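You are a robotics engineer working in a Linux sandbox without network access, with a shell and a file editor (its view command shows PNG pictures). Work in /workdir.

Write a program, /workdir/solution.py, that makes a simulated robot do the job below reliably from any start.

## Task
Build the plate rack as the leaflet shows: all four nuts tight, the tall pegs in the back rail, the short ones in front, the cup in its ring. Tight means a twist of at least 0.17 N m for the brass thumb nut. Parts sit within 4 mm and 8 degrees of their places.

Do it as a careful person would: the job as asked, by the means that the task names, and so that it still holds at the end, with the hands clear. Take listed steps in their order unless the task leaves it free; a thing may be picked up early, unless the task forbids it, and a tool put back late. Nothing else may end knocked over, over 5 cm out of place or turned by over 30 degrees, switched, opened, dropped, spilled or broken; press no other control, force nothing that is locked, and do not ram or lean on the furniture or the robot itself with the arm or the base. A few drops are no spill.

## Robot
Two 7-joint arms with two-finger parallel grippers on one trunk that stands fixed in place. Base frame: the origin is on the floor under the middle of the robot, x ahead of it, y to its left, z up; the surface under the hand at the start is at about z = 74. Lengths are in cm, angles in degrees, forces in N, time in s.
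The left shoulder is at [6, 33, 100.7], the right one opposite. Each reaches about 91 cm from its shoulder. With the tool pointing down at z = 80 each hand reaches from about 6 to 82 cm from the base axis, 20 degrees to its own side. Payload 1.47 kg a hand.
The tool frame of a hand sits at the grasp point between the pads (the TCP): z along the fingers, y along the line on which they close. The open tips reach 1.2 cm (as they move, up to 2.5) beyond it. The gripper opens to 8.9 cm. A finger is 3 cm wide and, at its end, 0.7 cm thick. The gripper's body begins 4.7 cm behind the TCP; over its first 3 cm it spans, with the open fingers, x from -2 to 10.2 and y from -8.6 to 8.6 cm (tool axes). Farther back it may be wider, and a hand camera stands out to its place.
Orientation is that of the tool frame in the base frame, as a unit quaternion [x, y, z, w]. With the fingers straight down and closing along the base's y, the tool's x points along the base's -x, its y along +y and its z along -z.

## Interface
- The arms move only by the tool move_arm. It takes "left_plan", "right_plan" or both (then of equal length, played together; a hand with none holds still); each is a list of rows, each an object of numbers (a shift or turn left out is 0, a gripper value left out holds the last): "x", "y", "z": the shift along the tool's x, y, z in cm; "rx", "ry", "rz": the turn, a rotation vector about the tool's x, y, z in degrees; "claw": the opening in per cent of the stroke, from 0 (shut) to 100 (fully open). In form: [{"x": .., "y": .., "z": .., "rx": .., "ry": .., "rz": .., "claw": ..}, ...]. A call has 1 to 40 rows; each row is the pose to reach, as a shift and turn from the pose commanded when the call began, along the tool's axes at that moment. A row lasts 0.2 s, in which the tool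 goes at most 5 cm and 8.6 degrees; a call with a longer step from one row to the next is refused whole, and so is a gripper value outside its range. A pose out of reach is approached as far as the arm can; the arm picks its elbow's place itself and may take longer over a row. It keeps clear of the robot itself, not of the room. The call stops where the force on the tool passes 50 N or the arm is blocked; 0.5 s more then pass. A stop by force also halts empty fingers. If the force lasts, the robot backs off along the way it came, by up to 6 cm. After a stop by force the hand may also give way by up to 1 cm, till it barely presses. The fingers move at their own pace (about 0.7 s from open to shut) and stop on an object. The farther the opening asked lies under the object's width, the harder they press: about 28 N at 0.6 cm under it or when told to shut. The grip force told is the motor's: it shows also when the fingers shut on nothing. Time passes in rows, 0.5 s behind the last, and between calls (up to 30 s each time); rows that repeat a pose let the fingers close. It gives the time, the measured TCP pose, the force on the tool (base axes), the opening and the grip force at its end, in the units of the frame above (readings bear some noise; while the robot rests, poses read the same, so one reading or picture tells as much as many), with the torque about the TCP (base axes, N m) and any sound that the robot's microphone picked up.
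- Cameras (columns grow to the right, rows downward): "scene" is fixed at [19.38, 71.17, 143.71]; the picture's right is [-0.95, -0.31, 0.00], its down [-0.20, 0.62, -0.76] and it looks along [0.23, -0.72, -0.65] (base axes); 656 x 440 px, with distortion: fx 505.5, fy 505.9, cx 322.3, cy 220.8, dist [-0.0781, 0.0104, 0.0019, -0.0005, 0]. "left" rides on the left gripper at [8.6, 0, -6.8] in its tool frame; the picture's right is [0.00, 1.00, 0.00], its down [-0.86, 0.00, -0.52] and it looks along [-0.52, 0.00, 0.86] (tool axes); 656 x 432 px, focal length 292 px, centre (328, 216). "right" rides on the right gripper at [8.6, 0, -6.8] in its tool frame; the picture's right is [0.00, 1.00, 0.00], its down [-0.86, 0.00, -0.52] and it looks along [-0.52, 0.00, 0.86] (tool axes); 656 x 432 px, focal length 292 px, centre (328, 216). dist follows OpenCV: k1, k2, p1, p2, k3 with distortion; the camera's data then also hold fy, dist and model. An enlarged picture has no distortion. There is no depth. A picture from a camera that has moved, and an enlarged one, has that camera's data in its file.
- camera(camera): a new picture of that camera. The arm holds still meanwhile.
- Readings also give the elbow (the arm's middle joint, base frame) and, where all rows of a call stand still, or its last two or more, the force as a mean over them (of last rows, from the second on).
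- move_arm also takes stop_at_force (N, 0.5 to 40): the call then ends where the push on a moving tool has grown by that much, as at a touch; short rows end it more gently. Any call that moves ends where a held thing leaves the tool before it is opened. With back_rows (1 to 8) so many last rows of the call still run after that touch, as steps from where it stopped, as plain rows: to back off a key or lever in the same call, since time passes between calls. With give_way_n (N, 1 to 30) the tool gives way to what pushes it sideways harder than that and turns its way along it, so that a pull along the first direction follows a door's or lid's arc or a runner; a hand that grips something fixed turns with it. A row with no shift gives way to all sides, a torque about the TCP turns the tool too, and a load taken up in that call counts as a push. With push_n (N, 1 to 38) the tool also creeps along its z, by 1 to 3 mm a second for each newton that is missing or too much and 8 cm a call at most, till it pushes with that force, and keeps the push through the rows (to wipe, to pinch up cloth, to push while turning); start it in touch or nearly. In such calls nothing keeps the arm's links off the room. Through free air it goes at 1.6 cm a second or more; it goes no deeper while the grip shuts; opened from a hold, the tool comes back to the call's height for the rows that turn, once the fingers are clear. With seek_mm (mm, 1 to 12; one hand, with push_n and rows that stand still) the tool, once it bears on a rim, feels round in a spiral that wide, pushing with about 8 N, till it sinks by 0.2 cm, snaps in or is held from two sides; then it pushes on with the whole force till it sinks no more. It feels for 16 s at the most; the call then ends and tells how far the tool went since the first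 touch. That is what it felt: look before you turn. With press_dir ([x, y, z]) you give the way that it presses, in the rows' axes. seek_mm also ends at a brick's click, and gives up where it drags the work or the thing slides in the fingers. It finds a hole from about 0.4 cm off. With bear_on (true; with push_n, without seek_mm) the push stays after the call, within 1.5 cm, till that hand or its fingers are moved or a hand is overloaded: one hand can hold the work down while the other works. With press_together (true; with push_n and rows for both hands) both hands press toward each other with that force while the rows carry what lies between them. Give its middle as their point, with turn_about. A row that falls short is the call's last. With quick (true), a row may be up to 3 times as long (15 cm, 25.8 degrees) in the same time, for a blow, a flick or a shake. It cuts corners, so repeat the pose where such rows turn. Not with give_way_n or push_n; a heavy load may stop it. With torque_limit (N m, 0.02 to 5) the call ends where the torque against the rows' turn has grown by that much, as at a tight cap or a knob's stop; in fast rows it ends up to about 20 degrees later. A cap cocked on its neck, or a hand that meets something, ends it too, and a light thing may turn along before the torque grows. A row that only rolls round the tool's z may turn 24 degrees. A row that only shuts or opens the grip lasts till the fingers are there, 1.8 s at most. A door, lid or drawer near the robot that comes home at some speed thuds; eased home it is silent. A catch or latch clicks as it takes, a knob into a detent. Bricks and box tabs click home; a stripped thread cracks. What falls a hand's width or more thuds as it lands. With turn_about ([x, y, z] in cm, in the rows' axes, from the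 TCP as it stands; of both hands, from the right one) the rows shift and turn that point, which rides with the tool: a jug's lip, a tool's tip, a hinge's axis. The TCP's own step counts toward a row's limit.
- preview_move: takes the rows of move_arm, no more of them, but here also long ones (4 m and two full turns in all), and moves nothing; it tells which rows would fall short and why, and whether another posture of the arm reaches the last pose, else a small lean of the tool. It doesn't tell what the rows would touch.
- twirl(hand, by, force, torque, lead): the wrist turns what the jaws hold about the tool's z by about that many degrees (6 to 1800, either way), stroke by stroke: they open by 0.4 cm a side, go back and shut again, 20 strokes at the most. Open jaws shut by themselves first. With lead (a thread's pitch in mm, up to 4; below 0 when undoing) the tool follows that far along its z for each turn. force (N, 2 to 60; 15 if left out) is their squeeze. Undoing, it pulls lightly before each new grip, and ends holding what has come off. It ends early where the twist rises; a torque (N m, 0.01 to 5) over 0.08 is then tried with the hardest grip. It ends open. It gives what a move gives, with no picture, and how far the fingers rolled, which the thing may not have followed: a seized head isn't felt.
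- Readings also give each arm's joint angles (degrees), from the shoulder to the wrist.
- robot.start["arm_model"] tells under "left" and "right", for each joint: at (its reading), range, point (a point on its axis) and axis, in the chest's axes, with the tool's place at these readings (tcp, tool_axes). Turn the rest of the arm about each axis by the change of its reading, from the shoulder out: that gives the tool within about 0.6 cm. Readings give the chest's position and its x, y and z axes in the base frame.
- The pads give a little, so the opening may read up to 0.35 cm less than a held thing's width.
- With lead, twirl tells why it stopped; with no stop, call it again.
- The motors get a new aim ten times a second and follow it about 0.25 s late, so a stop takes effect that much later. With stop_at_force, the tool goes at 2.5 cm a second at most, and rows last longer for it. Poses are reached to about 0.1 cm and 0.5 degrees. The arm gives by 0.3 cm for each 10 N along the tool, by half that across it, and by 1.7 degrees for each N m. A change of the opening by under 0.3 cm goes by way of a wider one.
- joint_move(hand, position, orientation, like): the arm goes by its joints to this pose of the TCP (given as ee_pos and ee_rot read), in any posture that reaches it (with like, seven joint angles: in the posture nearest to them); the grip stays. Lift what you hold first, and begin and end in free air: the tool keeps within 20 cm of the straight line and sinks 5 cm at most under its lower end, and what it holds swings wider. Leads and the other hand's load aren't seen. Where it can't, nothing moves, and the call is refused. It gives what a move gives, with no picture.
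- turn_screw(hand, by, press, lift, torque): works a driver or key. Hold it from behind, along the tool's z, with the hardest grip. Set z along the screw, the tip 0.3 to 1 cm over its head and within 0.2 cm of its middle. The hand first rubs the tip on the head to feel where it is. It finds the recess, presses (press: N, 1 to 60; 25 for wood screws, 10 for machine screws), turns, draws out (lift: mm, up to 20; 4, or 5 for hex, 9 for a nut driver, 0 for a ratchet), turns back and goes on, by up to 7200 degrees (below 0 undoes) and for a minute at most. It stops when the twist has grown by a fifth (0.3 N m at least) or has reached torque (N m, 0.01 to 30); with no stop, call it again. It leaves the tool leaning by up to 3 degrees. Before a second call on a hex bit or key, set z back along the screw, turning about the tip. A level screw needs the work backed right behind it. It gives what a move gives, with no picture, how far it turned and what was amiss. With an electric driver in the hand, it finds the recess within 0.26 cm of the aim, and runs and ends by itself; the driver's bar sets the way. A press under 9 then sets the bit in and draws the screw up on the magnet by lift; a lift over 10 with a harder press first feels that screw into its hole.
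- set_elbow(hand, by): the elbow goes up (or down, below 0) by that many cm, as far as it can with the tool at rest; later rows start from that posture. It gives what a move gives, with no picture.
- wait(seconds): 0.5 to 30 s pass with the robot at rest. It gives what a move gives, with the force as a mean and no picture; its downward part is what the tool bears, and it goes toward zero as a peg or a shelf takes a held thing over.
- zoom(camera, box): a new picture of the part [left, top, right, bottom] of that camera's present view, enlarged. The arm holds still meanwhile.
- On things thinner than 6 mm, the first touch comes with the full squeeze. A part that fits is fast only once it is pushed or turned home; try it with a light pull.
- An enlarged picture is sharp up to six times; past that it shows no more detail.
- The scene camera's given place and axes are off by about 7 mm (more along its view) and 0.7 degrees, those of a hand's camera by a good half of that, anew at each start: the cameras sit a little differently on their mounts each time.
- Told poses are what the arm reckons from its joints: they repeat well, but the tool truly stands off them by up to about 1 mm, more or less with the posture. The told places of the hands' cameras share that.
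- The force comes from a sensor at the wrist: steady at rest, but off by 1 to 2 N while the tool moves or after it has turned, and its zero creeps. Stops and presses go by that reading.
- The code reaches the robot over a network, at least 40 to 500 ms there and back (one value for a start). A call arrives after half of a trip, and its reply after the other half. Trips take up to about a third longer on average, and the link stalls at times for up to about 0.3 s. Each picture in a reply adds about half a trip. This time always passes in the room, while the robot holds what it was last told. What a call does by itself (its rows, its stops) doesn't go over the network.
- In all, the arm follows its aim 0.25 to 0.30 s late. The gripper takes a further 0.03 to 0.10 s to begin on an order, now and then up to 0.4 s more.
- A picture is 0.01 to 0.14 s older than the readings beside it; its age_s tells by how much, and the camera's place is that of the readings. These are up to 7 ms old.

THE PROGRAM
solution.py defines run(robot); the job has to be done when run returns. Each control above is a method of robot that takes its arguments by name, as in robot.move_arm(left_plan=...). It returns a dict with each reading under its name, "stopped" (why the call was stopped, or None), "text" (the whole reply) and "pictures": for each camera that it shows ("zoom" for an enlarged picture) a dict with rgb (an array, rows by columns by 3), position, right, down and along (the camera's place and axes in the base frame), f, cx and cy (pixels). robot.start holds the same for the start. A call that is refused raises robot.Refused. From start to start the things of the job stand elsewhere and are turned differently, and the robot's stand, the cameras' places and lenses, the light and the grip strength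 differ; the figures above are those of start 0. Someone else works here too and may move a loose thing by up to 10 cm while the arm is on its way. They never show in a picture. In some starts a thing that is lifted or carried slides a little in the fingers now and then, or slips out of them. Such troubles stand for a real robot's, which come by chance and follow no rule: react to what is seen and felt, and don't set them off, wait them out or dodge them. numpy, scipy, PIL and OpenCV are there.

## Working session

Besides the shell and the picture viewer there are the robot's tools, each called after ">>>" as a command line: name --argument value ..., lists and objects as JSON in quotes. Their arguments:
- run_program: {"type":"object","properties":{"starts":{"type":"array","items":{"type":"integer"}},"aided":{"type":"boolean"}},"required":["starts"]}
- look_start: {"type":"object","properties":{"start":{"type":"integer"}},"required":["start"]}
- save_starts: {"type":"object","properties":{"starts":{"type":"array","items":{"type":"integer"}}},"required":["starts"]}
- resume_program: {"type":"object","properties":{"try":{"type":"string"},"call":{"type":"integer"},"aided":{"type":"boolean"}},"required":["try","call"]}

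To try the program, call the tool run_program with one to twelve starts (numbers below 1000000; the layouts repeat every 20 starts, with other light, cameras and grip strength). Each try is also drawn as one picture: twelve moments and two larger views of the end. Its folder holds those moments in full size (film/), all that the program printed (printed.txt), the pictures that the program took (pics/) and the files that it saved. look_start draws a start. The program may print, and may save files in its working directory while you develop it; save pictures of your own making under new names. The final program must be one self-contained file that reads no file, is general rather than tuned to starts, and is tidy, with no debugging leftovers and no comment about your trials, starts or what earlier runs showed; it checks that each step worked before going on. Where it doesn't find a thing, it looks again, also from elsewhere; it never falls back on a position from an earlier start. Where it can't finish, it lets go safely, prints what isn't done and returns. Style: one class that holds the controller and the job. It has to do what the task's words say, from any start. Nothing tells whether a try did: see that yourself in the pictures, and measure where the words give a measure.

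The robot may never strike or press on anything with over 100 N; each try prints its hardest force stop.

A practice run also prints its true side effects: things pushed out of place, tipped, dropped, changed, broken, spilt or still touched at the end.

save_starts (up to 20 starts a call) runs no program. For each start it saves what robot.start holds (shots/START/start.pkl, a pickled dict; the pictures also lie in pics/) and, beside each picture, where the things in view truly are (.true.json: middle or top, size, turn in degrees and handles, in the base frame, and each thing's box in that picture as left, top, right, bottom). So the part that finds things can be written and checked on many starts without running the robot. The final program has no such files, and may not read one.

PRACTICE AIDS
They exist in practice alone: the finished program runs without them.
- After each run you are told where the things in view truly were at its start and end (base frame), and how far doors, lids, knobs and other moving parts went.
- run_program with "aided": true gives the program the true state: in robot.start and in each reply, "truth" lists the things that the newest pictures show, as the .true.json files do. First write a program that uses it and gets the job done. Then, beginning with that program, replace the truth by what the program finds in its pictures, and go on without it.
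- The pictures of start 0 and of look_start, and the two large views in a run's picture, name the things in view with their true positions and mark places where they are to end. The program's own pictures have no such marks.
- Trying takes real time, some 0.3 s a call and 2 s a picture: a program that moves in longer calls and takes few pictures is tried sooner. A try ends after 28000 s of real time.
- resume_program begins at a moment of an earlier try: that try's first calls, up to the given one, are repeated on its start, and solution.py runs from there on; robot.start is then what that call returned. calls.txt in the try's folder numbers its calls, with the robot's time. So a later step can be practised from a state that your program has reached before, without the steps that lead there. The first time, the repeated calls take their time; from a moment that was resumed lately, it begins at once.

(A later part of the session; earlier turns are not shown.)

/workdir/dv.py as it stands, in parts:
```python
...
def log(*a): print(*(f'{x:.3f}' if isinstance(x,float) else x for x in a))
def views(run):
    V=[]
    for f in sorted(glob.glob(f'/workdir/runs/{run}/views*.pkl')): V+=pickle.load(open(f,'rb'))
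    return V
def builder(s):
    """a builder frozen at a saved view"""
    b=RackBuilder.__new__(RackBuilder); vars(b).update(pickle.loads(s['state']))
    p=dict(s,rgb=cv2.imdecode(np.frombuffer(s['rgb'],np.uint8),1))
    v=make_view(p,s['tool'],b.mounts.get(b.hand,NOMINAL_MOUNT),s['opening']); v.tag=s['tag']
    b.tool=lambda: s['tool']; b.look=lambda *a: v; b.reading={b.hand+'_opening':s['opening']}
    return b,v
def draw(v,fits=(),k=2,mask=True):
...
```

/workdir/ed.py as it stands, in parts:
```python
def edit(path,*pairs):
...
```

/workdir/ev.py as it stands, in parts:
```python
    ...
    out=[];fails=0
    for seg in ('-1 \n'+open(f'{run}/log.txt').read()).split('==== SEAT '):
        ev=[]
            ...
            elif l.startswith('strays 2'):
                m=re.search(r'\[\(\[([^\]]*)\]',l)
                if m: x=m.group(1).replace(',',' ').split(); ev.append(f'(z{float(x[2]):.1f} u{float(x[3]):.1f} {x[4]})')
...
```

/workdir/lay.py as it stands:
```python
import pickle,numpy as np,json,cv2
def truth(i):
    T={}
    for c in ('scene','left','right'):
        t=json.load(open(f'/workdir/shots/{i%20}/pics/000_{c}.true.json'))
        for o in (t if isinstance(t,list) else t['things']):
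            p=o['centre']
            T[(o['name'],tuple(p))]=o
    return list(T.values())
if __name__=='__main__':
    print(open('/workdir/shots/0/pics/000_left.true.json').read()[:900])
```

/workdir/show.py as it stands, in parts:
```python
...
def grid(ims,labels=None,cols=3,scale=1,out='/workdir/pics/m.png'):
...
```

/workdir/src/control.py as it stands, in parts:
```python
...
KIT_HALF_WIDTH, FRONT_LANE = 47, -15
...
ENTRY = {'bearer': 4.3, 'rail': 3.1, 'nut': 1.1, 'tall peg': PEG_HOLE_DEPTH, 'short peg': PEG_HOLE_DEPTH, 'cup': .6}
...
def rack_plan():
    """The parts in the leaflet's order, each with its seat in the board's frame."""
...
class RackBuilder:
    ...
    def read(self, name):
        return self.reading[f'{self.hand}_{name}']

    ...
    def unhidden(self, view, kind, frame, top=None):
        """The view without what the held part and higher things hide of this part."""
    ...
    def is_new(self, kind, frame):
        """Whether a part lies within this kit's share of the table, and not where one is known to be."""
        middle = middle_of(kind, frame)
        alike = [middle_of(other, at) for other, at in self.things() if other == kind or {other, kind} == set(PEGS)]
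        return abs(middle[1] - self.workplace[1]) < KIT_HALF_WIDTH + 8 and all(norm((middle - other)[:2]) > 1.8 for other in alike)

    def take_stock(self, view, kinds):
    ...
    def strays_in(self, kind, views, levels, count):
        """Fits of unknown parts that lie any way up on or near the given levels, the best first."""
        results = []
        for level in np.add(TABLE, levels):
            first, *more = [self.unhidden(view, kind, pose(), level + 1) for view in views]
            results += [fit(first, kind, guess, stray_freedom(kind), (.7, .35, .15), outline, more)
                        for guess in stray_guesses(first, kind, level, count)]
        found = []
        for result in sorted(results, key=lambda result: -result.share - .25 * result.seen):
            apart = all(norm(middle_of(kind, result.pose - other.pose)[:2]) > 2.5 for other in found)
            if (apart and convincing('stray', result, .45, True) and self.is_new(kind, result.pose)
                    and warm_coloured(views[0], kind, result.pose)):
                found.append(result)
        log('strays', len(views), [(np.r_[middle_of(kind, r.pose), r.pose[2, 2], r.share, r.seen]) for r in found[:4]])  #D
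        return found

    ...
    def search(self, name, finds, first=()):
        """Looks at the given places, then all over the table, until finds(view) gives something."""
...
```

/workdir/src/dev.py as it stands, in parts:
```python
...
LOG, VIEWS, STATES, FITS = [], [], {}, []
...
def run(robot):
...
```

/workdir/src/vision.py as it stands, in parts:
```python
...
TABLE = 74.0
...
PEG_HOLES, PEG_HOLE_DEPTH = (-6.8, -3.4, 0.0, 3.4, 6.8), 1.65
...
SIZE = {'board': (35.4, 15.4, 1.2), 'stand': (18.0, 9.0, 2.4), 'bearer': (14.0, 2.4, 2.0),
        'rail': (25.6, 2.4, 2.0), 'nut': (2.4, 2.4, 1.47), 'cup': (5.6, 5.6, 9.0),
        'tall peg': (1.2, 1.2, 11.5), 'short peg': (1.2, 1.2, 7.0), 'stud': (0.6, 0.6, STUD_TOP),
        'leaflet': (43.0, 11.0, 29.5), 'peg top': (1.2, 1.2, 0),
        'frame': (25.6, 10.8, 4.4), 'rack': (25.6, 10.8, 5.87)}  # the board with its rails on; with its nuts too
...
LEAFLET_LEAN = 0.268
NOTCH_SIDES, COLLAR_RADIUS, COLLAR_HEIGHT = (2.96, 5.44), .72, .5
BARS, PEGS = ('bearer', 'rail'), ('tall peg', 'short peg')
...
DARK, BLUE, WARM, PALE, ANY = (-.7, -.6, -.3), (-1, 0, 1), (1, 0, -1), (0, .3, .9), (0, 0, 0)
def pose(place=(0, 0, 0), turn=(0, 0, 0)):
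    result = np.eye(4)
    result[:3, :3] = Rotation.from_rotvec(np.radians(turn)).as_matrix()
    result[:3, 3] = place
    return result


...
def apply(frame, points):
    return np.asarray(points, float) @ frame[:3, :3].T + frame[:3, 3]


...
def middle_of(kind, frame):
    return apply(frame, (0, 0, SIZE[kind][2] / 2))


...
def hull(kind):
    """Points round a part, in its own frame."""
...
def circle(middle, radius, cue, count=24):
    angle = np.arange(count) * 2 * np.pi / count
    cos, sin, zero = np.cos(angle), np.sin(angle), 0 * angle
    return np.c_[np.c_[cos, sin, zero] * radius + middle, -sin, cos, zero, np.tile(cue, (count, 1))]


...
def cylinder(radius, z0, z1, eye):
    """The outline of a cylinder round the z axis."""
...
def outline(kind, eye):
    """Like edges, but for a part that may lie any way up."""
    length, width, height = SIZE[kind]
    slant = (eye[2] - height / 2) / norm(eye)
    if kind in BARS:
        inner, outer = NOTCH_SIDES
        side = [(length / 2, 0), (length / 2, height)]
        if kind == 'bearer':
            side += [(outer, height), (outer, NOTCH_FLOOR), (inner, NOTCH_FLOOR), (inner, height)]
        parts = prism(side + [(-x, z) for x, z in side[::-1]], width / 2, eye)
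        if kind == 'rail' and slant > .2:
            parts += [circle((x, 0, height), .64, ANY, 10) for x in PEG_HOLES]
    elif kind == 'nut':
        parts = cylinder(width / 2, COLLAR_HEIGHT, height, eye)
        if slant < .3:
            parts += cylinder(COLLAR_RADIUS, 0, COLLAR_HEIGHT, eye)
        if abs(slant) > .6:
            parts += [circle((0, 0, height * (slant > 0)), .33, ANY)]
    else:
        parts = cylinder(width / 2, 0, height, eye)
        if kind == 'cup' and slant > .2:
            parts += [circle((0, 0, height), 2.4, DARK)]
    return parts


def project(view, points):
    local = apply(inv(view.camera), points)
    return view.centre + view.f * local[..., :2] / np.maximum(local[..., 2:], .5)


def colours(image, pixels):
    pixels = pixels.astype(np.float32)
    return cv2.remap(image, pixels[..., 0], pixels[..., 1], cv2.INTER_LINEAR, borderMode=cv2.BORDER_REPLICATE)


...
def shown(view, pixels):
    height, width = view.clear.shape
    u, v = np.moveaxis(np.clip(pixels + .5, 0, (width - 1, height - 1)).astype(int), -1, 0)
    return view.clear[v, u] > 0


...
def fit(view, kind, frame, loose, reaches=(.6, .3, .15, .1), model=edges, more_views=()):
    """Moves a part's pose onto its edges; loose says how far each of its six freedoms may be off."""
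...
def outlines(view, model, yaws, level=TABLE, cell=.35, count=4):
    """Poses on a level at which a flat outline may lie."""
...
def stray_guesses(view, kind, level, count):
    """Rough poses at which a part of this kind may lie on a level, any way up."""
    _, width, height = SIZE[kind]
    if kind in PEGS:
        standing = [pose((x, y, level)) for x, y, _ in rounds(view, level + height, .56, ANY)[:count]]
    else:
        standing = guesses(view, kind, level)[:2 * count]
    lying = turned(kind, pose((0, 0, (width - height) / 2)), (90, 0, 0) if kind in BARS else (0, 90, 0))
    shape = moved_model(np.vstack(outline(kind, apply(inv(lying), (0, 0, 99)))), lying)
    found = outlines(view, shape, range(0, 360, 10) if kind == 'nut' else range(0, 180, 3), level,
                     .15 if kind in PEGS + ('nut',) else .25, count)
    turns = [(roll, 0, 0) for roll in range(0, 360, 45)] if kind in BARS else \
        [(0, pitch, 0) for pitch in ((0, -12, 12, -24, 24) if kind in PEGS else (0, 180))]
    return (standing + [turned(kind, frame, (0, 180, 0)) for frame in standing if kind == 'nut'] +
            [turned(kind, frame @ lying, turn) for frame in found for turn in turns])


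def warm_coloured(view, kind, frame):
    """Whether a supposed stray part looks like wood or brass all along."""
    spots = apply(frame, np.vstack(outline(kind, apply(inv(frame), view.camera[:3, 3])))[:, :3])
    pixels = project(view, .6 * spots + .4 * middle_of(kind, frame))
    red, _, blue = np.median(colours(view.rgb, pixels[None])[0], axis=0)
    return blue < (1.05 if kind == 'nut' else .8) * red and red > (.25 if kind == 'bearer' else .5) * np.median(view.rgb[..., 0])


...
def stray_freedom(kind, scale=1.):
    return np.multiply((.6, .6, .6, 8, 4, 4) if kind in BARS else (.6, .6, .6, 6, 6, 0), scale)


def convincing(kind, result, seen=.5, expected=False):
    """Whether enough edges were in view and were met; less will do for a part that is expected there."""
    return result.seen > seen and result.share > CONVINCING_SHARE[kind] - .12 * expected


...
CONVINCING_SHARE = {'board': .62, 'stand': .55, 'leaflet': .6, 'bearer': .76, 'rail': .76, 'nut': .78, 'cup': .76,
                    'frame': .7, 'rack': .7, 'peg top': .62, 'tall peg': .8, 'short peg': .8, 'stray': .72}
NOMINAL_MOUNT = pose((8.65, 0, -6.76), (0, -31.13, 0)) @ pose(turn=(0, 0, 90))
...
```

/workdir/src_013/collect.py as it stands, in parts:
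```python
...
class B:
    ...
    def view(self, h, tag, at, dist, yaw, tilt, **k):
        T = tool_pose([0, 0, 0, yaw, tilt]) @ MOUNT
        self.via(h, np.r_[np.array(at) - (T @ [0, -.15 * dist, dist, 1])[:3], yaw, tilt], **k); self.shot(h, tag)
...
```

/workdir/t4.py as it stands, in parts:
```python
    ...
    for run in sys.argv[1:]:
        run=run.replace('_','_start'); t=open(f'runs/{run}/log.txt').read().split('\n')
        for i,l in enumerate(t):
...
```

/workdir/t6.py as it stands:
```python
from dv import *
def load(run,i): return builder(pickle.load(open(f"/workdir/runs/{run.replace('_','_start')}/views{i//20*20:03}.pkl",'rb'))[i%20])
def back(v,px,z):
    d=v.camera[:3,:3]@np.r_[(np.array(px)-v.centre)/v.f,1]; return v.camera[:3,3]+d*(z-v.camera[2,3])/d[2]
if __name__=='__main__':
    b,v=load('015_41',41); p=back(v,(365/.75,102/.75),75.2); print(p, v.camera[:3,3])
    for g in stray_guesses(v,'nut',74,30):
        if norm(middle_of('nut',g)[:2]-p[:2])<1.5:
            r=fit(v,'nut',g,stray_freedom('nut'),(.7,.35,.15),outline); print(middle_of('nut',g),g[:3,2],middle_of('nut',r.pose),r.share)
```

```bash
cd /workdir; cat > t8.py <<'E'
from t6 import *
# best-resolved views of a place
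def best(run,p,lo,hi,n=4):
    V=views(run.replace('_','_start')); R=[]
    for i in range(lo,min(hi,len(V))):
        s=V[i]; cam=s['tool']@NOMINAL_MOUNT; l=apply(inv(cam),p); px=np.array([s['cx'],s['cy']])+s['f']*l[:2]/l[2]
        if l[2]>0 and 30<px[0]<620 and 30<px[1]<300: R.append((s['f']/l[2],i))
    out=[]
    for sc,i in sorted(R)[::-1][:n]:
        b,v=builder(V[i]); c=project(v,p); k=240/(5*sc)
        out.append((cv2.warpAffine(v.rgb,np.array([[k,0,120-k*c[0]],[0,k,120-k*c[1]]]),(240,240),flags=cv2.INTER_CUBIC).clip(0,255),f'{run} {i} {sc:.0f}'))
    return out
o=best('015_41',np.array([32.13,-2.56,75.2]),41,700,6)
grid(*zip(*o),6,1)
E
python3 t8.py; for r in 41 42 44 46 47 51 54 56 57; do echo -n "$r: "; grep -E 'DROP' runs/014_start$r/log.txt | cut -d' ' -f2 | tr '\n' ' '; echo; done; cat exp_drop.py
```

```text
41: nut nut nut nut tall 
42: rail 
44: bearer bearer rail rail 
46: bearer bearer rail 
47: bearer rail rail 
51: rail 
54: bearer bearer rail 
56: bearer rail rail 
57: nut nut nut nut tall short short short short cup 
def EXPERIMENT(b):
    seed = int(sum(b.robot.start['left_ee_pos']) * 100 + b.robot.start['pictures']['left']['rgb'].sum())
    rng = np.random.default_rng(seed)
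    b.persist(b.survey)
    first = rng.integers(0, 4) if rng.random() < .5 else 4
    log('FIRST', first)
    for n, seat in enumerate(b.seats):
        if first < 4 and n >= 4: break
        if n < first or (8 <= n < 18 and rng.random() < .4):
            b.persist(b.fit_part, seat); continue
        b.robot.drop = [int(rng.random() < .25), rng.random()]
        try:
            b.fit_part(seat)
        except LookupError as e:
            log('TROUBLE', e)
            if b.held: b.let_go()
            place = np.r_[b.stance[:2], TABLE]
            try:
                b.rise()
                b.view_from_above(place, 30); b.view_from_above(place, 25, b.stance[3] + (80 if b.wrist_roll() < 0 else -80))
            except LookupError as e: log('TROUBLE', e)
    b.rise()
```

View /workdir/pics/m.png

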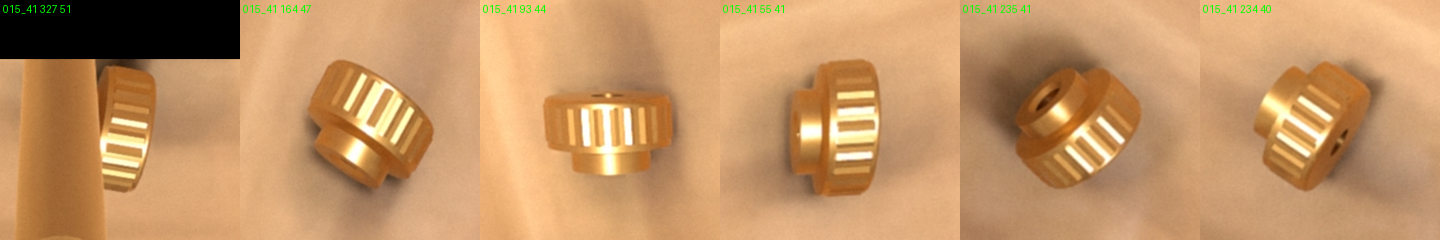

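```bash
cd /workdir; cat > mkbench.py <<'E'
"""collects (views, kind, truth middle or None) for wide views and close pairs"""
from dv import *
import re,random
random.seed(1)
KIND=[s.kind for s in rack_plan()]
HAND={('015_start41',5):(32.2,-2.4,75.2,0),('015_start41',7):(32.2,-2.4,75.2,0),('015_start46',1):(51.6,17.4,76.2,-1),('015_start41',18):(37.4,27.5,78.7,None),('015_start51',4):(45.8,6.43,74.74,-1),('015_start54',4):None}
B=[]
for run in sys.argv[1:]:
    V=views(run)
    for seg in open(f'runs/{run}/log.txt').read().split('==== SEAT ')[1:]:
        n=int(seg.split()[0]); t=seg.split('\n'); last=[]; items=[]
        for i,l in enumerate(t):
            m=re.search(r' V(\d+) view_from',l)
            if m: last.append(int(m[1]))
            if l.startswith('strays'):
                k=int(l.split()[1]); m=re.search(r'\[\(\[([^\]]*)\]',l); res=m and np.array(m[1].replace(',',' ').split(),float)
                items.append((last[-k:],res))
                ok=k==2 and m and res[4]>.8
                if ok and (run,n) not in HAND:
                    for idx,_ in (items[0],items[-1]): B.append(dict(run=run,idx=idx,kind=KIND[n],truth=res[:4],V=[V[j] for j in idx]))
                    items=[]
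        truth=HAND.get((run,n))
        def sees(j,p):
            s=V[j]; l=apply(inv(s['tool']@NOMINAL_MOUNT),p[:3]); px=np.array([s['cx'],s['cy']])+s['f']*l[:2]/l[2]; return 90<px[0]<560 and 15<px[1]<290
        pos=[it for it in items if truth and all(sees(j,np.array(truth[:3])) for j in it[0])]
        for k in (1,2):
            for idx,_ in [p for p in pos if len(p[0])==k][:3]: B.append(dict(run=run,idx=idx,kind=KIND[n],truth=truth,V=[V[j] for j in idx]))
        neg=sorted([it for it in items if len(it[0])==2 and it[1] is not None and it[1][4]<.8 and not any(it is p for p in pos) and run[-2:]!='51'],key=lambda it:-it[1][4])[:3]
        for idx,res in neg:
            if res[4]>.68: B.append(dict(run=run,idx=idx,kind=KIND[n],truth=None,old=res,V=[V[j] for j in idx]))
pickle.dump(B,open('bench.pkl','wb'))
import collections; print(collections.Counter((b['kind'],len(b['idx']),b['truth'] is not None) for b in B))
E
python3 mkbench.py $(cd runs; ls -d 015*)
```

```text
Counter({('nut', 1, True): 23, ('nut', 2, True): 23, ('bearer', 1, True): 11, ('rail', 1, True): 11, ('rail', 2, True): 11, ('nut', 2, False): 10, ('bearer', 2, True): 10, ('tall peg', 1, True): 7, ('tall peg', 2, True): 7, ('short peg', 2, False): 4, ('tall peg', 2, False): 3, ('cup', 1, True): 3, ('short peg', 1, True): 3, ('short peg', 2, True): 3, ('cup', 2, True): 2})
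```

```bash
cd /workdir; cat ed.py; python3 - <<'E'
from ed import edit
edit('vision',
("(2.96, 5.44), .72, .5","(2.96, 5.44), .8, .5"),
(("        parts = cylinder(width / 2, COLLAR_HEIGHT","    else:\n        parts = cylinder(width / 2, 0, height"),
"""        parts = cylinder(width / 2, COLLAR_HEIGHT, height - .04, eye)
        if slant < .2:
            parts += cylinder(COLLAR_RADIUS, 0, COLLAR_HEIGHT - .08, eye)[:1 if slant > -.2 else 2]
        if abs(slant) > .5:
            parts += [circle((0, 0, height), .33, ANY) if slant > 0 else circle((0, 0, 0), .43, ANY)]
"""),
("""            parts += [circle((x, 0, height), .64, ANY, 10) for x in PEG_HOLES]
""","""            parts += [circle((x, 0, height), .64, ANY, 10) for x in PEG_HOLES]
        if slant < -.4:
            parts += [circle((side * (length / 2 - (1.6 if kind == 'rail' else 2.8)), 0, 0), .35, DARK, 8) for side in (-1, 1)]
"""),
("for frame in standing if kind == 'nut']","for frame in standing if kind in ('nut', 'bearer')]"))
edit('control',
(("        found = []\n        for result in sorted(results, key=lambda result: -result.share - .25","        log('strays'"),
"""        found, bare = [], self.unhidden(views[0], kind, pose(), TABLE)
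        for result in results:  # known things have edges of their own, which may mislead
            result.share -= .14 * np.mean(shown(views[0], pixels := project(bare, apply(result.pose, hull(kind)))) > shown(bare, pixels))
        for result in sorted(results, key=lambda result: -result.share - .25 * result.seen):
            apart = all(norm(middle_of(kind, result.pose - other.pose)[:2]) > 2.5 for other in found)
            if (apart and convincing('stray', result, .45, True) and self.is_new(kind, result.pose)
                    and warm_coloured(views[0], kind, result.pose)):
                found.append(result)
"""),
("""        return abs(middle[1] - self.workplace[1]) < KIT_HALF_WIDTH + 8 and all(norm((middle - other)[:2]) > 1.8 for other in alike)
""","""        ahead, aside, _ = middle - self.workplace
        return abs(ahead) < 26 and abs(aside) < KIT_HALF_WIDTH + 8 and all(norm((middle - other)[:2]) > 1.8 for other in alike)
"""))
E
cat > bench.py <<'E'
from dv import *
import dv, multiprocessing as mp
cv2.setNumThreads(1); dv.log=lambda *a:0
B=pickle.load(open('bench.pkl','rb'))
def one(i):
    e=B[i]; bv=[builder(s) for s in e['V']]; b=bv[-1][0]; vs=[v for _,v in bv]; t=time.time(); FITS.clear()
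    CONVINCING_SHARE['stray']=.5
    R=b.strays_in(e['kind'],vs,*((np.arange(0,5.1,.625),3) if len(vs)>1 else ((0,1.2,2.8,4.4),8)))
    M=[middle_of(e['kind'],r.pose) for r in R]; s=f"{i}:{e['run'][-2:]}:{e['idx'][0]} "
    if e['truth'] is None: return s+f"NEG {R[0].share:.2f}" if R else s+'NEG -'
    T=np.array(e['truth'][:3],float)
    hit=[k for k,m in enumerate(M) if norm((m-T)[:2])<(2.5 if len(vs)==1 else 1.2)]
    if not hit: return s+'MISS'+(f' {R[0].share:.2f}' if R else '')
    r=R[hit[0]]
    return s+(f'#{hit[0]} ' if hit[0] else '')+f'{r.share:.2f}'+(f' u{r.pose[2,2]:.1f}' if len(vs)>1 and (e['truth'][3] is None or abs(r.pose[2,2]-e['truth'][3])>.2) else '')+(f' dz{(M[hit[0]]-T)[2]:.1f}' if len(vs)>1 and abs(M[hit[0]]-T)[2]>.25 else '')
if __name__=='__main__':
    t=time.time()
    with mp.Pool(2) as P:
        for kind in ENTRY:
            if sys.argv[1:] and kind.split()[-1] not in sys.argv[1:]: continue
            for k in (1,2): print(kind,k,'|',' | '.join(P.map(one,[i for i,e in enumerate(B) if e['kind']==kind and len(e['idx'])==k])))
    print(time.time()-t)
E
OMP_NUM_THREADS=1 python3 bench.py
```

```text
def edit(path,*pairs):
    s=open('/workdir/src/'+path+'.py').read()
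    for a,b in pairs:
        if isinstance(a,tuple):
            i=s.index(a[0]);j=s.index(a[1],i+1);s=s[:i]+b+s[j:]
        else:
            assert s.count(a)==1,(s.count(a),a)
            s=s.replace(a,b)
    open('/workdir/src/'+path+'.py','w').write(s)
bearer 1 | 30:43:14 0.75 | 32:43:26 0.86 | 58:46:22 0.64 | 59:46:28 0.51 | 60:46:29 0.47 | 63:51:14 0.70 | 65:51:24 0.84 | 67:51:32 0.89 | 91:54:32 0.82 | 101:58:15 0.80 | 113:59:23 0.84
bearer 2 | 31:43:15 0.87 | 33:43:27 0.87 | 61:46:25 0.60 | 62:46:35 0.48 | 64:51:15 0.82 | 66:51:25 0.85 | 68:51:33 0.82 | 92:54:33 0.85 | 102:58:16 0.84 | 114:59:24 0.86
rail 1 | 48:44:35 0.96 | 69:51:45 0.98 | 93:54:42 0.89 | 115:59:44 0.96 | 117:59:50 1.00 | 119:59:54 1.00 | 121:59:60 1.00 | 123:59:64 1.00 | 125:59:68 1.00 | 127:59:72 1.00 | 129:59:76 1.00
rail 2 | 49:44:36 0.93 | 70:51:46 0.95 | 94:54:43 0.99 | 116:59:47 0.92 | 118:59:51 0.69 | 120:59:57 0.80 | 122:59:61 0.80 | 124:59:65 0.78 | 126:59:69 0.79 | 128:59:73 0.78 | 130:59:77 0.76
nut 1 | 0:41:41 #7 0.39 | 1:41:52 #5 0.56 | 2:41:53 0.70 | 7:41:125 0.85 | 9:41:138 0.56 | 10:41:141 #7 0.44 | 11:41:150 #2 0.53 | 34:43:61 0.91 | 36:43:65 0.81 | 50:44:42 0.86 | 71:51:54 0.91 | 72:51:58 0.93 | 73:51:62 0.93 | 77:51:80 #3 0.71 | 79:51:89 1.00 | 81:51:93 0.97 | 83:51:97 MISS 0.99 | 85:51:129 1.00 | 87:51:133 0.96 | 89:51:137 0.94 | 103:58:41 0.94 | 105:58:45 0.81 | 107:58:59 #1 0.81
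nut 2 | 3:41:50 0.53 dz0.9 | 4:41:54 0.76 | 5:41:93 0.45 | 6:41:101 NEG 0.67 | 8:41:126 0.98 | 12:41:151 0.42 dz2.2 | 13:41:163 0.57 dz1.0 | 14:41:210 0.39 u1.0 dz-0.8 | 15:41:214 NEG 0.66 | 16:41:218 NEG 0.71 | 17:41:154 NEG 0.68 | 35:43:62 0.94 | 37:43:68 0.95 | 51:44:43 0.97 | 74:51:55 0.84 | 75:51:59 0.89 | 76:51:63 0.89 | 78:51:81 0.86 | 80:51:90 0.89 u-1.0 dz0.3 | 82:51:94 0.88 u-1.0 dz0.3 | 84:51:102 0.89 u-1.0 dz0.3 | 86:51:130 0.89 u-1.0 dz0.3 | 88:51:134 0.88 u-1.0 dz0.3 | 90:51:138 0.85 u-1.0 dz0.3 | 95:54:111 NEG 0.63 | 96:54:116 NEG 0.60 | 97:54:119 NEG 0.72 | 98:54:150 NEG 0.65 | 99:54:145 NEG 0.69 | 100:54:147 NEG 0.74 | 104:58:42 0.97 | 106:58:46 0.98 | 108:58:60 0.99
tall peg 1 | 20:41:323 #2 0.92 | 38:43:87 0.75 | 40:43:104 0.78 | 43:43:121 0.76 | 45:43:131 MISS 0.42 | 52:44:79 0.93 | 109:58:92 0.78
tall peg 2 | 18:41:307 NEG 0.77 | 19:41:252 NEG 0.71 | 21:41:324 0.84 | 39:43:88 0.85 | 41:43:107 0.88 | 42:43:112 NEG 0.69 | 44:43:122 0.88 | 46:43:185 0.84 | 53:44:80 0.90 | 110:58:93 0.93
short peg 1 | 54:44:118 0.91 | 56:44:123 0.94 | 111:58:109 0.87
short peg 2 | 22:41:434 NEG 0.65 | 23:41:424 NEG 0.67 | 24:41:560 NEG 0.59 | 47:43:230 NEG 0.67 | 55:44:119 0.84 | 57:44:124 0.83 | 112:58:110 0.84
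cup 1 | 25:41:570 0.51 | 26:41:575 #1 0.51 | 27:41:576 #7 0.41
cup 2 | 28:41:598 MISS | 29:41:603 #1 0.39 u-0.0 dz-1.2
270.997043132782
```

```bash
cd /workdir; python3 - <<'E'
from ed import edit
edit('vision',("0, 0), .35, DARK, 8) for side in (-1, 1)]","0, 0), .35, ANY, 10) for side in (-1, 1)]"))
E
cat > bshow.py <<'E'
from bench import *
ims=[];L=[]
for a in sys.argv[2:]:
    e=B[int(a.rstrip('t'))]; bv=[builder(s) for s in e['V']]; b=bv[-1][0]; vs=[v for _,v in bv]; kind=e['kind']; CONVINCING_SHARE['stray']=.3; FITS.clear()
    R=b.strays_in(kind,vs,*((np.arange(0,5.1,.625),3) if len(vs)>1 else ((0,1.2,2.8,4.4),8)))
    if a[-1]=='t':
        T=np.array(e['truth'][:3]); rng=np.random.default_rng(0)
        R=[fit(vs[0],kind,pose(T+rng.normal(0,.2,3),(0,0,yaw))@pose(turn=(0,p,0))@pose((0,0,-SIZE[kind][2]/2)),stray_freedom(kind),(.7,.35,.15) if kind!='nut' else (.35,.15),outline,vs[1:]) for yaw in range(0,360,10) for p in ((90,90) if kind=='nut' else (15,30,45,60))]
        R.sort(key=lambda r:-r.share)
    r=R[0]
    for v in vs:
        q=fit(v,kind,r.pose,(.001,0,0,0,0,0),(.15,),outline); im=draw(v,[q],2,False); P=project(v,apply(r.pose,hull(kind)))*2; c=P.mean(0); k=280/(np.ptp(P,axis=0).max()*1.7)
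        ims.append(cv2.warpAffine(im,np.array([[k,0,140-k*c[0]],[0,k,140-k*c[1]]]),(280,280),flags=cv2.INTER_AREA)); L.append(f'{a} {r.share:.2f} {q.share:.2f} u{r.pose[2,2]:.1f}')
grid(ims,L,int(sys.argv[1]),1)
E
python3 bshow.py 6 100 16 18 5t 13t 14t 61 29t 25t 0t
```

```text
(no output)
```

View /workdir/pics/m.png

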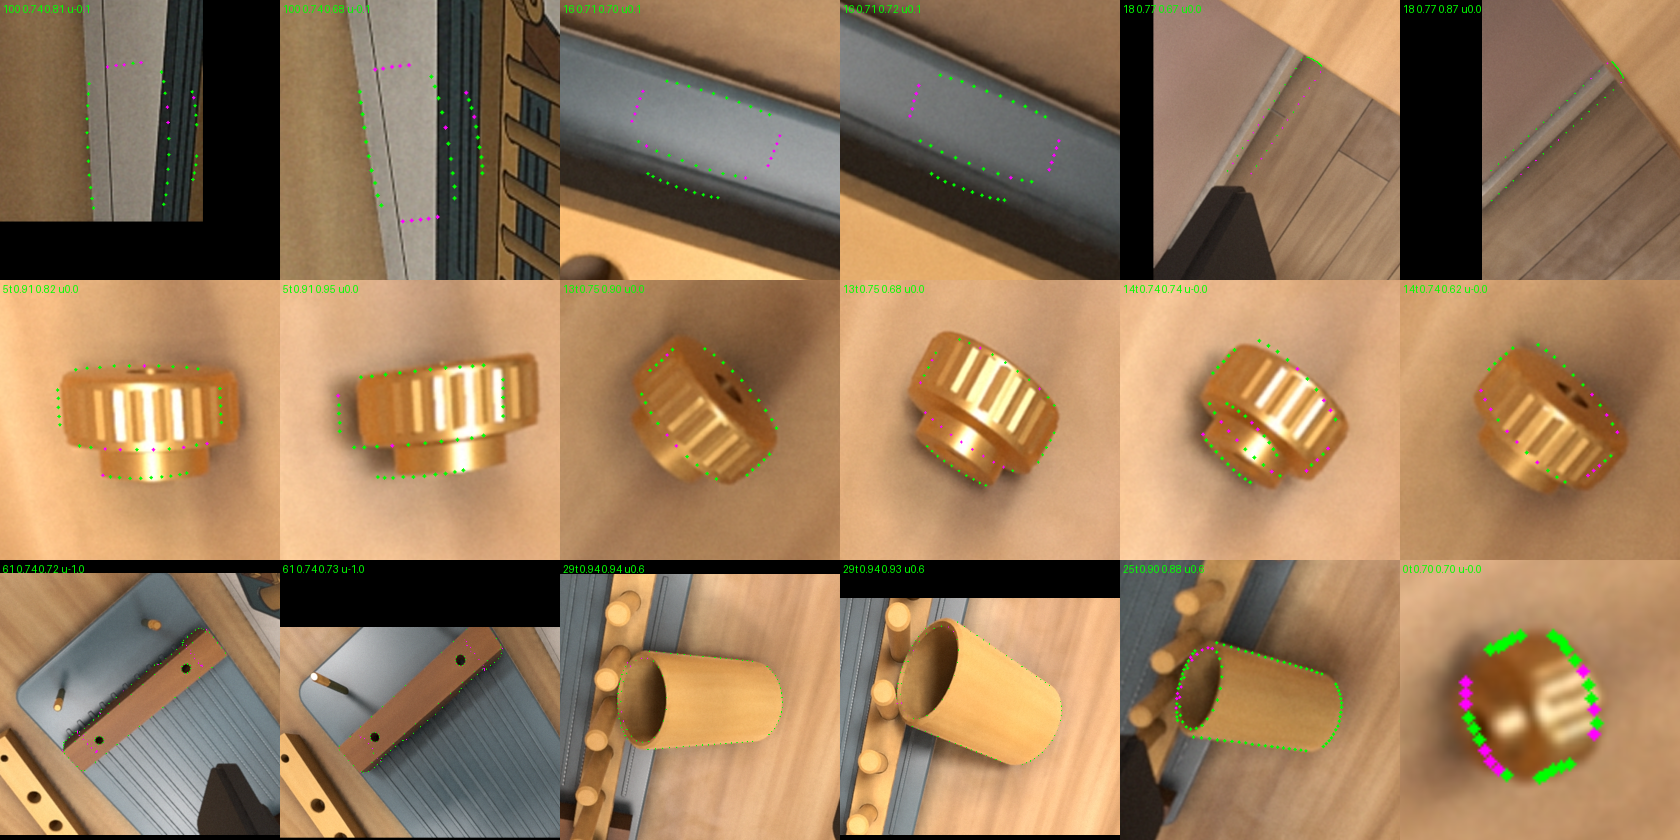

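```bash
cd /workdir; cat > t9.py <<'E'
from bench import *
ims=[];L=[]
for a in sys.argv[1:]:
    b,v=builder(B[int(a)]['V'][0]); g=np.log(cv2.GaussianBlur(v.rgb,(0,0),.8)+8); c=g@(.5,.5,-1)
    ims.append(cv2.applyColorMap(np.clip(c*180,0,255).astype('u1'),cv2.COLORMAP_TURBO)[...,::-1]); L.append(a)
grid(ims,L,4,.62)
E
python3 t9.py 0 13 38 43 45 56 71 109 25 63 111 36
```

```text
(no output)
```

View /workdir/pics/m.png

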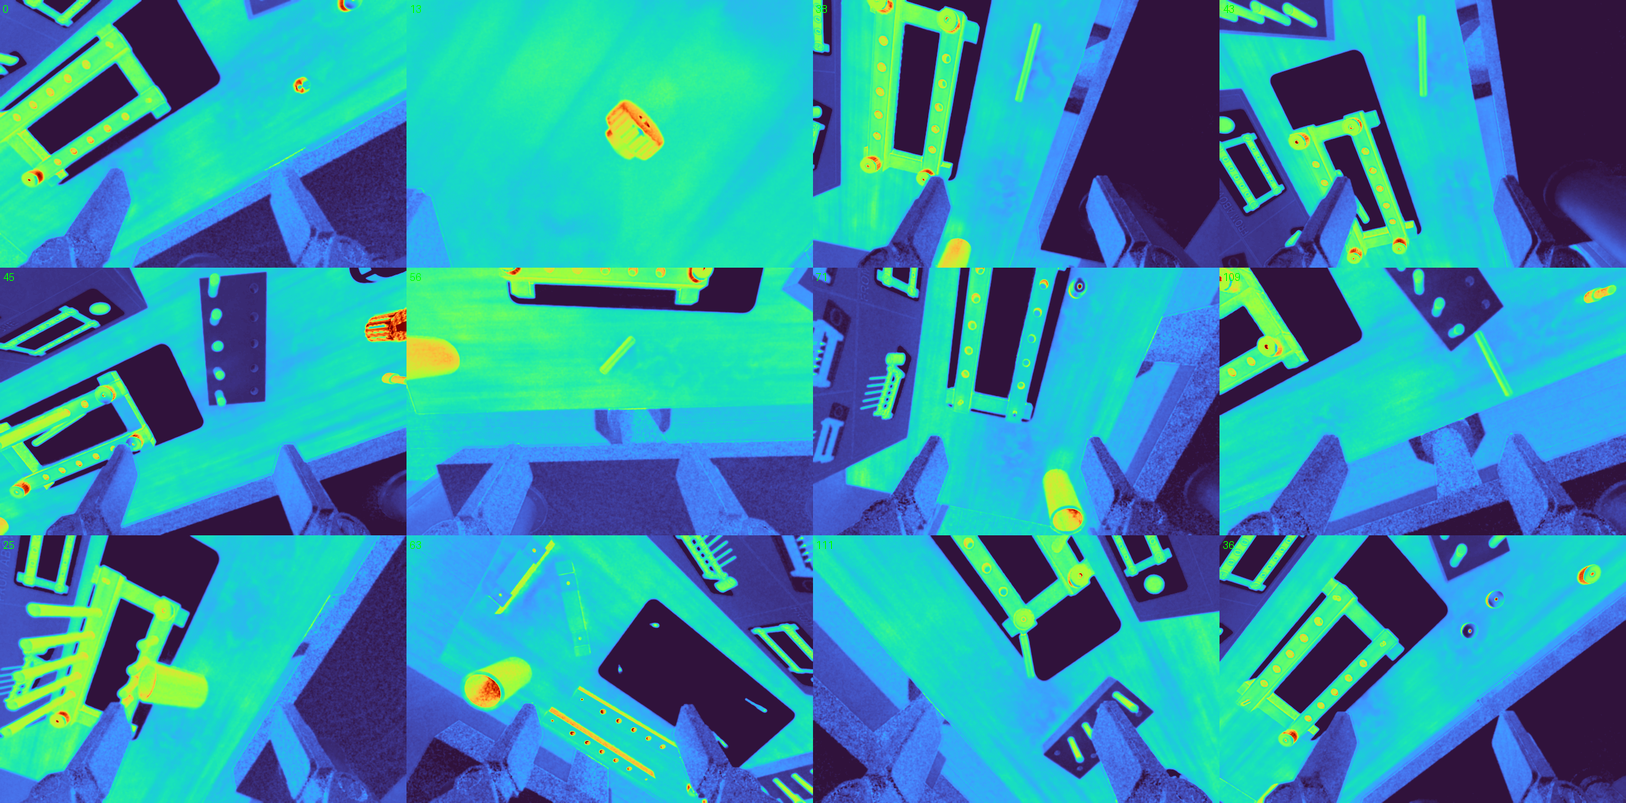

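```bash
cd /workdir; python3 - <<'E'
from ed import edit
edit('vision',
("def match_edges(view, model","""def vivid(view):
    \"\"\"The view with stronger colours and weaker shadows and glints.\"\"\"
    tones = np.log(view.rgb + 8)
    grey = tones.mean(axis=2, keepdims=True)
    return Record(**{**vars(view), 'rgb': np.maximum(100 + KG * (grey - 4.7) + KC * cv2.GaussianBlur(tones - grey, (0, 0), .8), 0)})


import os; KG, KC = eval(os.environ.get('K', '40,250'))
def match_edges(view, model"""),
("ANY, np.sqrt(z1 - z0) / 6))","ANY, (z1 - z0) / 16))"),
("((0, -12, 12, -24, 24) if kind in PEGS else (0, 180))]","((0, -12, 12, -24, 24) if kind in PEGS else (0, -35, 145, 180))]"),
(("    pixels = project(view, .6 * spots","def right_colour"),"""    red, _, blue = colours(view.rgb, project(view, .8 * spots + .2 * middle_of(kind, frame))[None])[0].T + 1
    view.tint = np.percentile(blue / red, 25 if kind == 'nut' else 60)
    return view.tint < .8 and np.median(red) > (.25 if kind == 'bearer' else .5) * np.median(view.rgb[..., 0])


"""))
edit('control',("""        results = []
        for level in np.add(TABLE, levels):
            first, *more = [self.unhidden(view, kind, pose(), level + 1) for view in views]
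""","""        results, clearer = [], views if kind in BARS else [vivid(view) for view in views]
        for level in np.add(TABLE, levels):
            first, *more = [self.unhidden(view, kind, pose(), level + 1) for view in clearer]
"""))
E
sed -i "s/f\"NEG {R\[0\].share:.2f}\"/f\"NEG {R[0].share:.2f}\"+tint(R[0])/; s/+f'{r.share:.2f}'+/+f'{r.share:.2f}'+tint(r)+/; s/^    M=\[middle_of/    tint=lambda r: (warm_coloured(vs[0],e['kind'],r.pose),f' t{vs[0].tint:.2f}' if vs[0].tint>.55 else '')[1]\n    M=[middle_of/; s/s=f\"{i}:{e\['run'\]\[-2:\]}:{e\['idx'\]\[0\]} \"/s=f'{i}:'/" bench.py; OMP_NUM_THREADS=1 python3 bench.py nut peg cup
```

```text
nut 1 | 0:#5 0.44 | 1:0.90 | 2:#2 0.67 | 7:0.90 | 9:0.71 | 10:#6 0.48 | 11:0.96 | 34:0.96 | 36:0.95 t0.62 | 50:1.00 | 71:0.95 | 72:1.00 | 73:0.96 | 77:#2 0.76 t0.60 | 79:1.00 | 81:1.00 | 83:MISS 0.97 | 85:0.99 | 87:1.00 | 89:1.00 | 103:0.93 | 105:0.89 t0.78 | 107:#3 0.58 t0.65
nut 2 | 3:0.67 dz0.6 | 4:0.69 dz0.9 | 5:0.60 dz1.5 | 6:NEG 0.67 | 8:0.99 | 12:0.62 dz1.3 | 13:0.56 dz1.9 | 14:0.47 dz1.9 | 15:NEG 0.49 | 16:NEG 0.58 | 17:NEG 0.73 | 35:0.92 | 37:0.98 | 51:0.95 | 74:0.84 | 75:0.93 | 76:0.93 | 78:0.85 | 80:0.95 u-1.0 dz0.3 | 82:0.92 u-1.0 dz0.3 | 84:0.87 u-1.0 dz0.3 | 86:0.86 u-1.0 dz0.3 | 88:0.92 u-1.0 dz0.3 | 90:0.94 u-1.0 dz0.3 | 95:NEG 0.64 | 96:NEG 0.61 | 97:NEG 0.65 | 98:NEG 0.56 | 99:NEG 0.58 | 100:NEG 0.62 | 104:0.83 | 106:0.98 | 108:0.99
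tall peg 1 | 20:#1 0.89 | 38:0.96 | 40:0.96 | 43:0.97 | 45:MISS 0.71 | 52:0.97 | 109:0.94
tall peg 2 | 18:NEG 0.68 t0.71 | 19:NEG - | 21:0.78 | 39:0.96 | 41:0.93 dz-0.8 | 42:NEG - | 44:0.96 | 46:0.91 dz-0.3 | 53:0.92 | 110:0.98
short peg 1 | 54:0.92 | 56:1.00 | 111:0.97
short peg 2 | 22:NEG 0.66 t0.59 | 23:NEG 0.71 t0.80 | 24:NEG 0.58 | 47:NEG 0.47 | 55:0.93 u0.3 dz1.0 | 57:0.94 | 112:0.94
cup 1 | 25:0.48 | 26:0.98 | 27:0.63
cup 2 | 28:0.48 u0.6 dz-0.5 | 29:0.81 u0.6
186.26912999153137
```

```bash
cd /workdir; python3 - <<'E'
from ed import edit
edit('vision',
(("    elif kind == 'nut':\n        parts = cylinder(width / 2, COLLAR_HEIGHT","    else:\n        parts = cylinder(width / 2, 0, height"),
"""    elif kind == 'nut' and abs(slant) > .72:
        face = ((height, .33), (height - .05, 1.17)) if slant > 0 else ((0, .43), (0, COLLAR_RADIUS))
        parts = cylinder(width / 2, COLLAR_HEIGHT, height, eye)[:2] + [circle((0, 0, z), radius, ANY) for z, radius in face]
    elif kind == 'nut':
        model = np.vstack(cylinder(width / 2, COLLAR_HEIGHT, height, eye))
        under_collar = (model[:, 2] == COLLAR_HEIGHT) & (abs(model[:, :2] @ eye[:2]) > .9 * norm(eye[:2]))
        model = np.vstack([model[~under_collar], cylinder(COLLAR_RADIUS, 0, COLLAR_HEIGHT, eye)[0]])
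        model[:, 3:6] *= np.sign(np.cross(model[:, 3:6], (0, 0, 1) - model[:, :3]) @ eye)[:, None]
        parts = [model + np.r_[np.zeros(6), WARM]]
"""),
("    found = outlines(view, shape,","    shape[:, 2] = width / 2\n    found = outlines(view, shape,"))
E
OMP_NUM_THREADS=1 python3 bench.py nut peg cup
```

```text
nut 1 | 0:0.93 | 1:#4 0.73 | 2:0.87 | 7:#1 0.88 | 9:0.80 | 10:MISS 0.62 | 11:0.98 | 34:1.00 | 36:1.00 | 50:1.00 | 71:0.93 | 72:1.00 | 73:1.00 | 77:#1 0.79 t0.58 | 79:1.00 | 81:1.00 | 83:MISS 1.00 | 85:0.97 | 87:1.00 | 89:1.00 | 103:1.00 | 105:0.96 t0.70 | 107:0.85 t0.75
nut 2 | 3:0.68 dz0.3 | 4:0.69 dz0.3 | 5:0.68 dz0.3 | 6:NEG 0.65 | 8:0.99 | 12:0.68 dz0.3 | 13:0.83 | 14:0.62 u0.6 dz1.1 | 15:NEG 0.62 | 16:NEG 0.58 | 17:NEG 0.80 | 35:0.99 | 37:0.98 | 51:1.00 | 74:0.94 | 75:0.96 | 76:0.94 | 78:0.85 | 80:0.95 u-1.0 dz0.3 | 82:0.95 u-1.0 dz0.3 | 84:0.93 u-1.0 dz0.3 | 86:0.95 u-1.0 dz0.3 | 88:0.92 u-1.0 dz0.3 | 90:0.93 u-1.0 dz0.3 | 95:NEG 0.51 | 96:NEG 0.77 | 97:NEG 0.78 | 98:NEG 0.76 | 99:NEG 0.48 | 100:NEG 0.78 | 104:0.99 | 106:0.99 | 108:0.99
tall peg 1 | 20:#1 0.89 | 38:0.99 | 40:0.96 | 43:0.97 | 45:MISS 0.68 | 52:0.97 | 109:0.94
tall peg 2 | 18:NEG 0.68 t0.71 | 19:NEG - | 21:0.77 | 39:0.96 | 41:0.96 dz-1.4 | 42:NEG 0.38 t0.70 | 44:0.96 | 46:0.92 dz-0.3 | 53:0.92 | 110:0.97
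short peg 1 | 54:0.92 | 56:1.00 | 111:0.93
short peg 2 | 22:NEG 0.66 t0.59 | 23:NEG 0.71 t0.80 | 24:NEG 0.58 | 47:NEG - | 55:0.95 u0.3 dz1.0 | 57:0.95 | 112:0.94
cup 1 | 25:#1 0.51 | 26:0.98 | 27:0.90
cup 2 | 28:MISS | 29:MISS 0.54
241.51647353172302
```

```bash
cd /workdir; sed -i "s/^    for v in vs:/    for v in map(vivid,vs):/; s/vs\[0\],kind,pose(T/vivid(vs[0]),kind,pose(T/; s/outline,vs\[1:\])/outline,[vivid(x) for x in vs[1:]])/" bshow.py; python3 bshow.py 6 17 97 100 4 5 13 80 41 55
```

```text
(no output)
```

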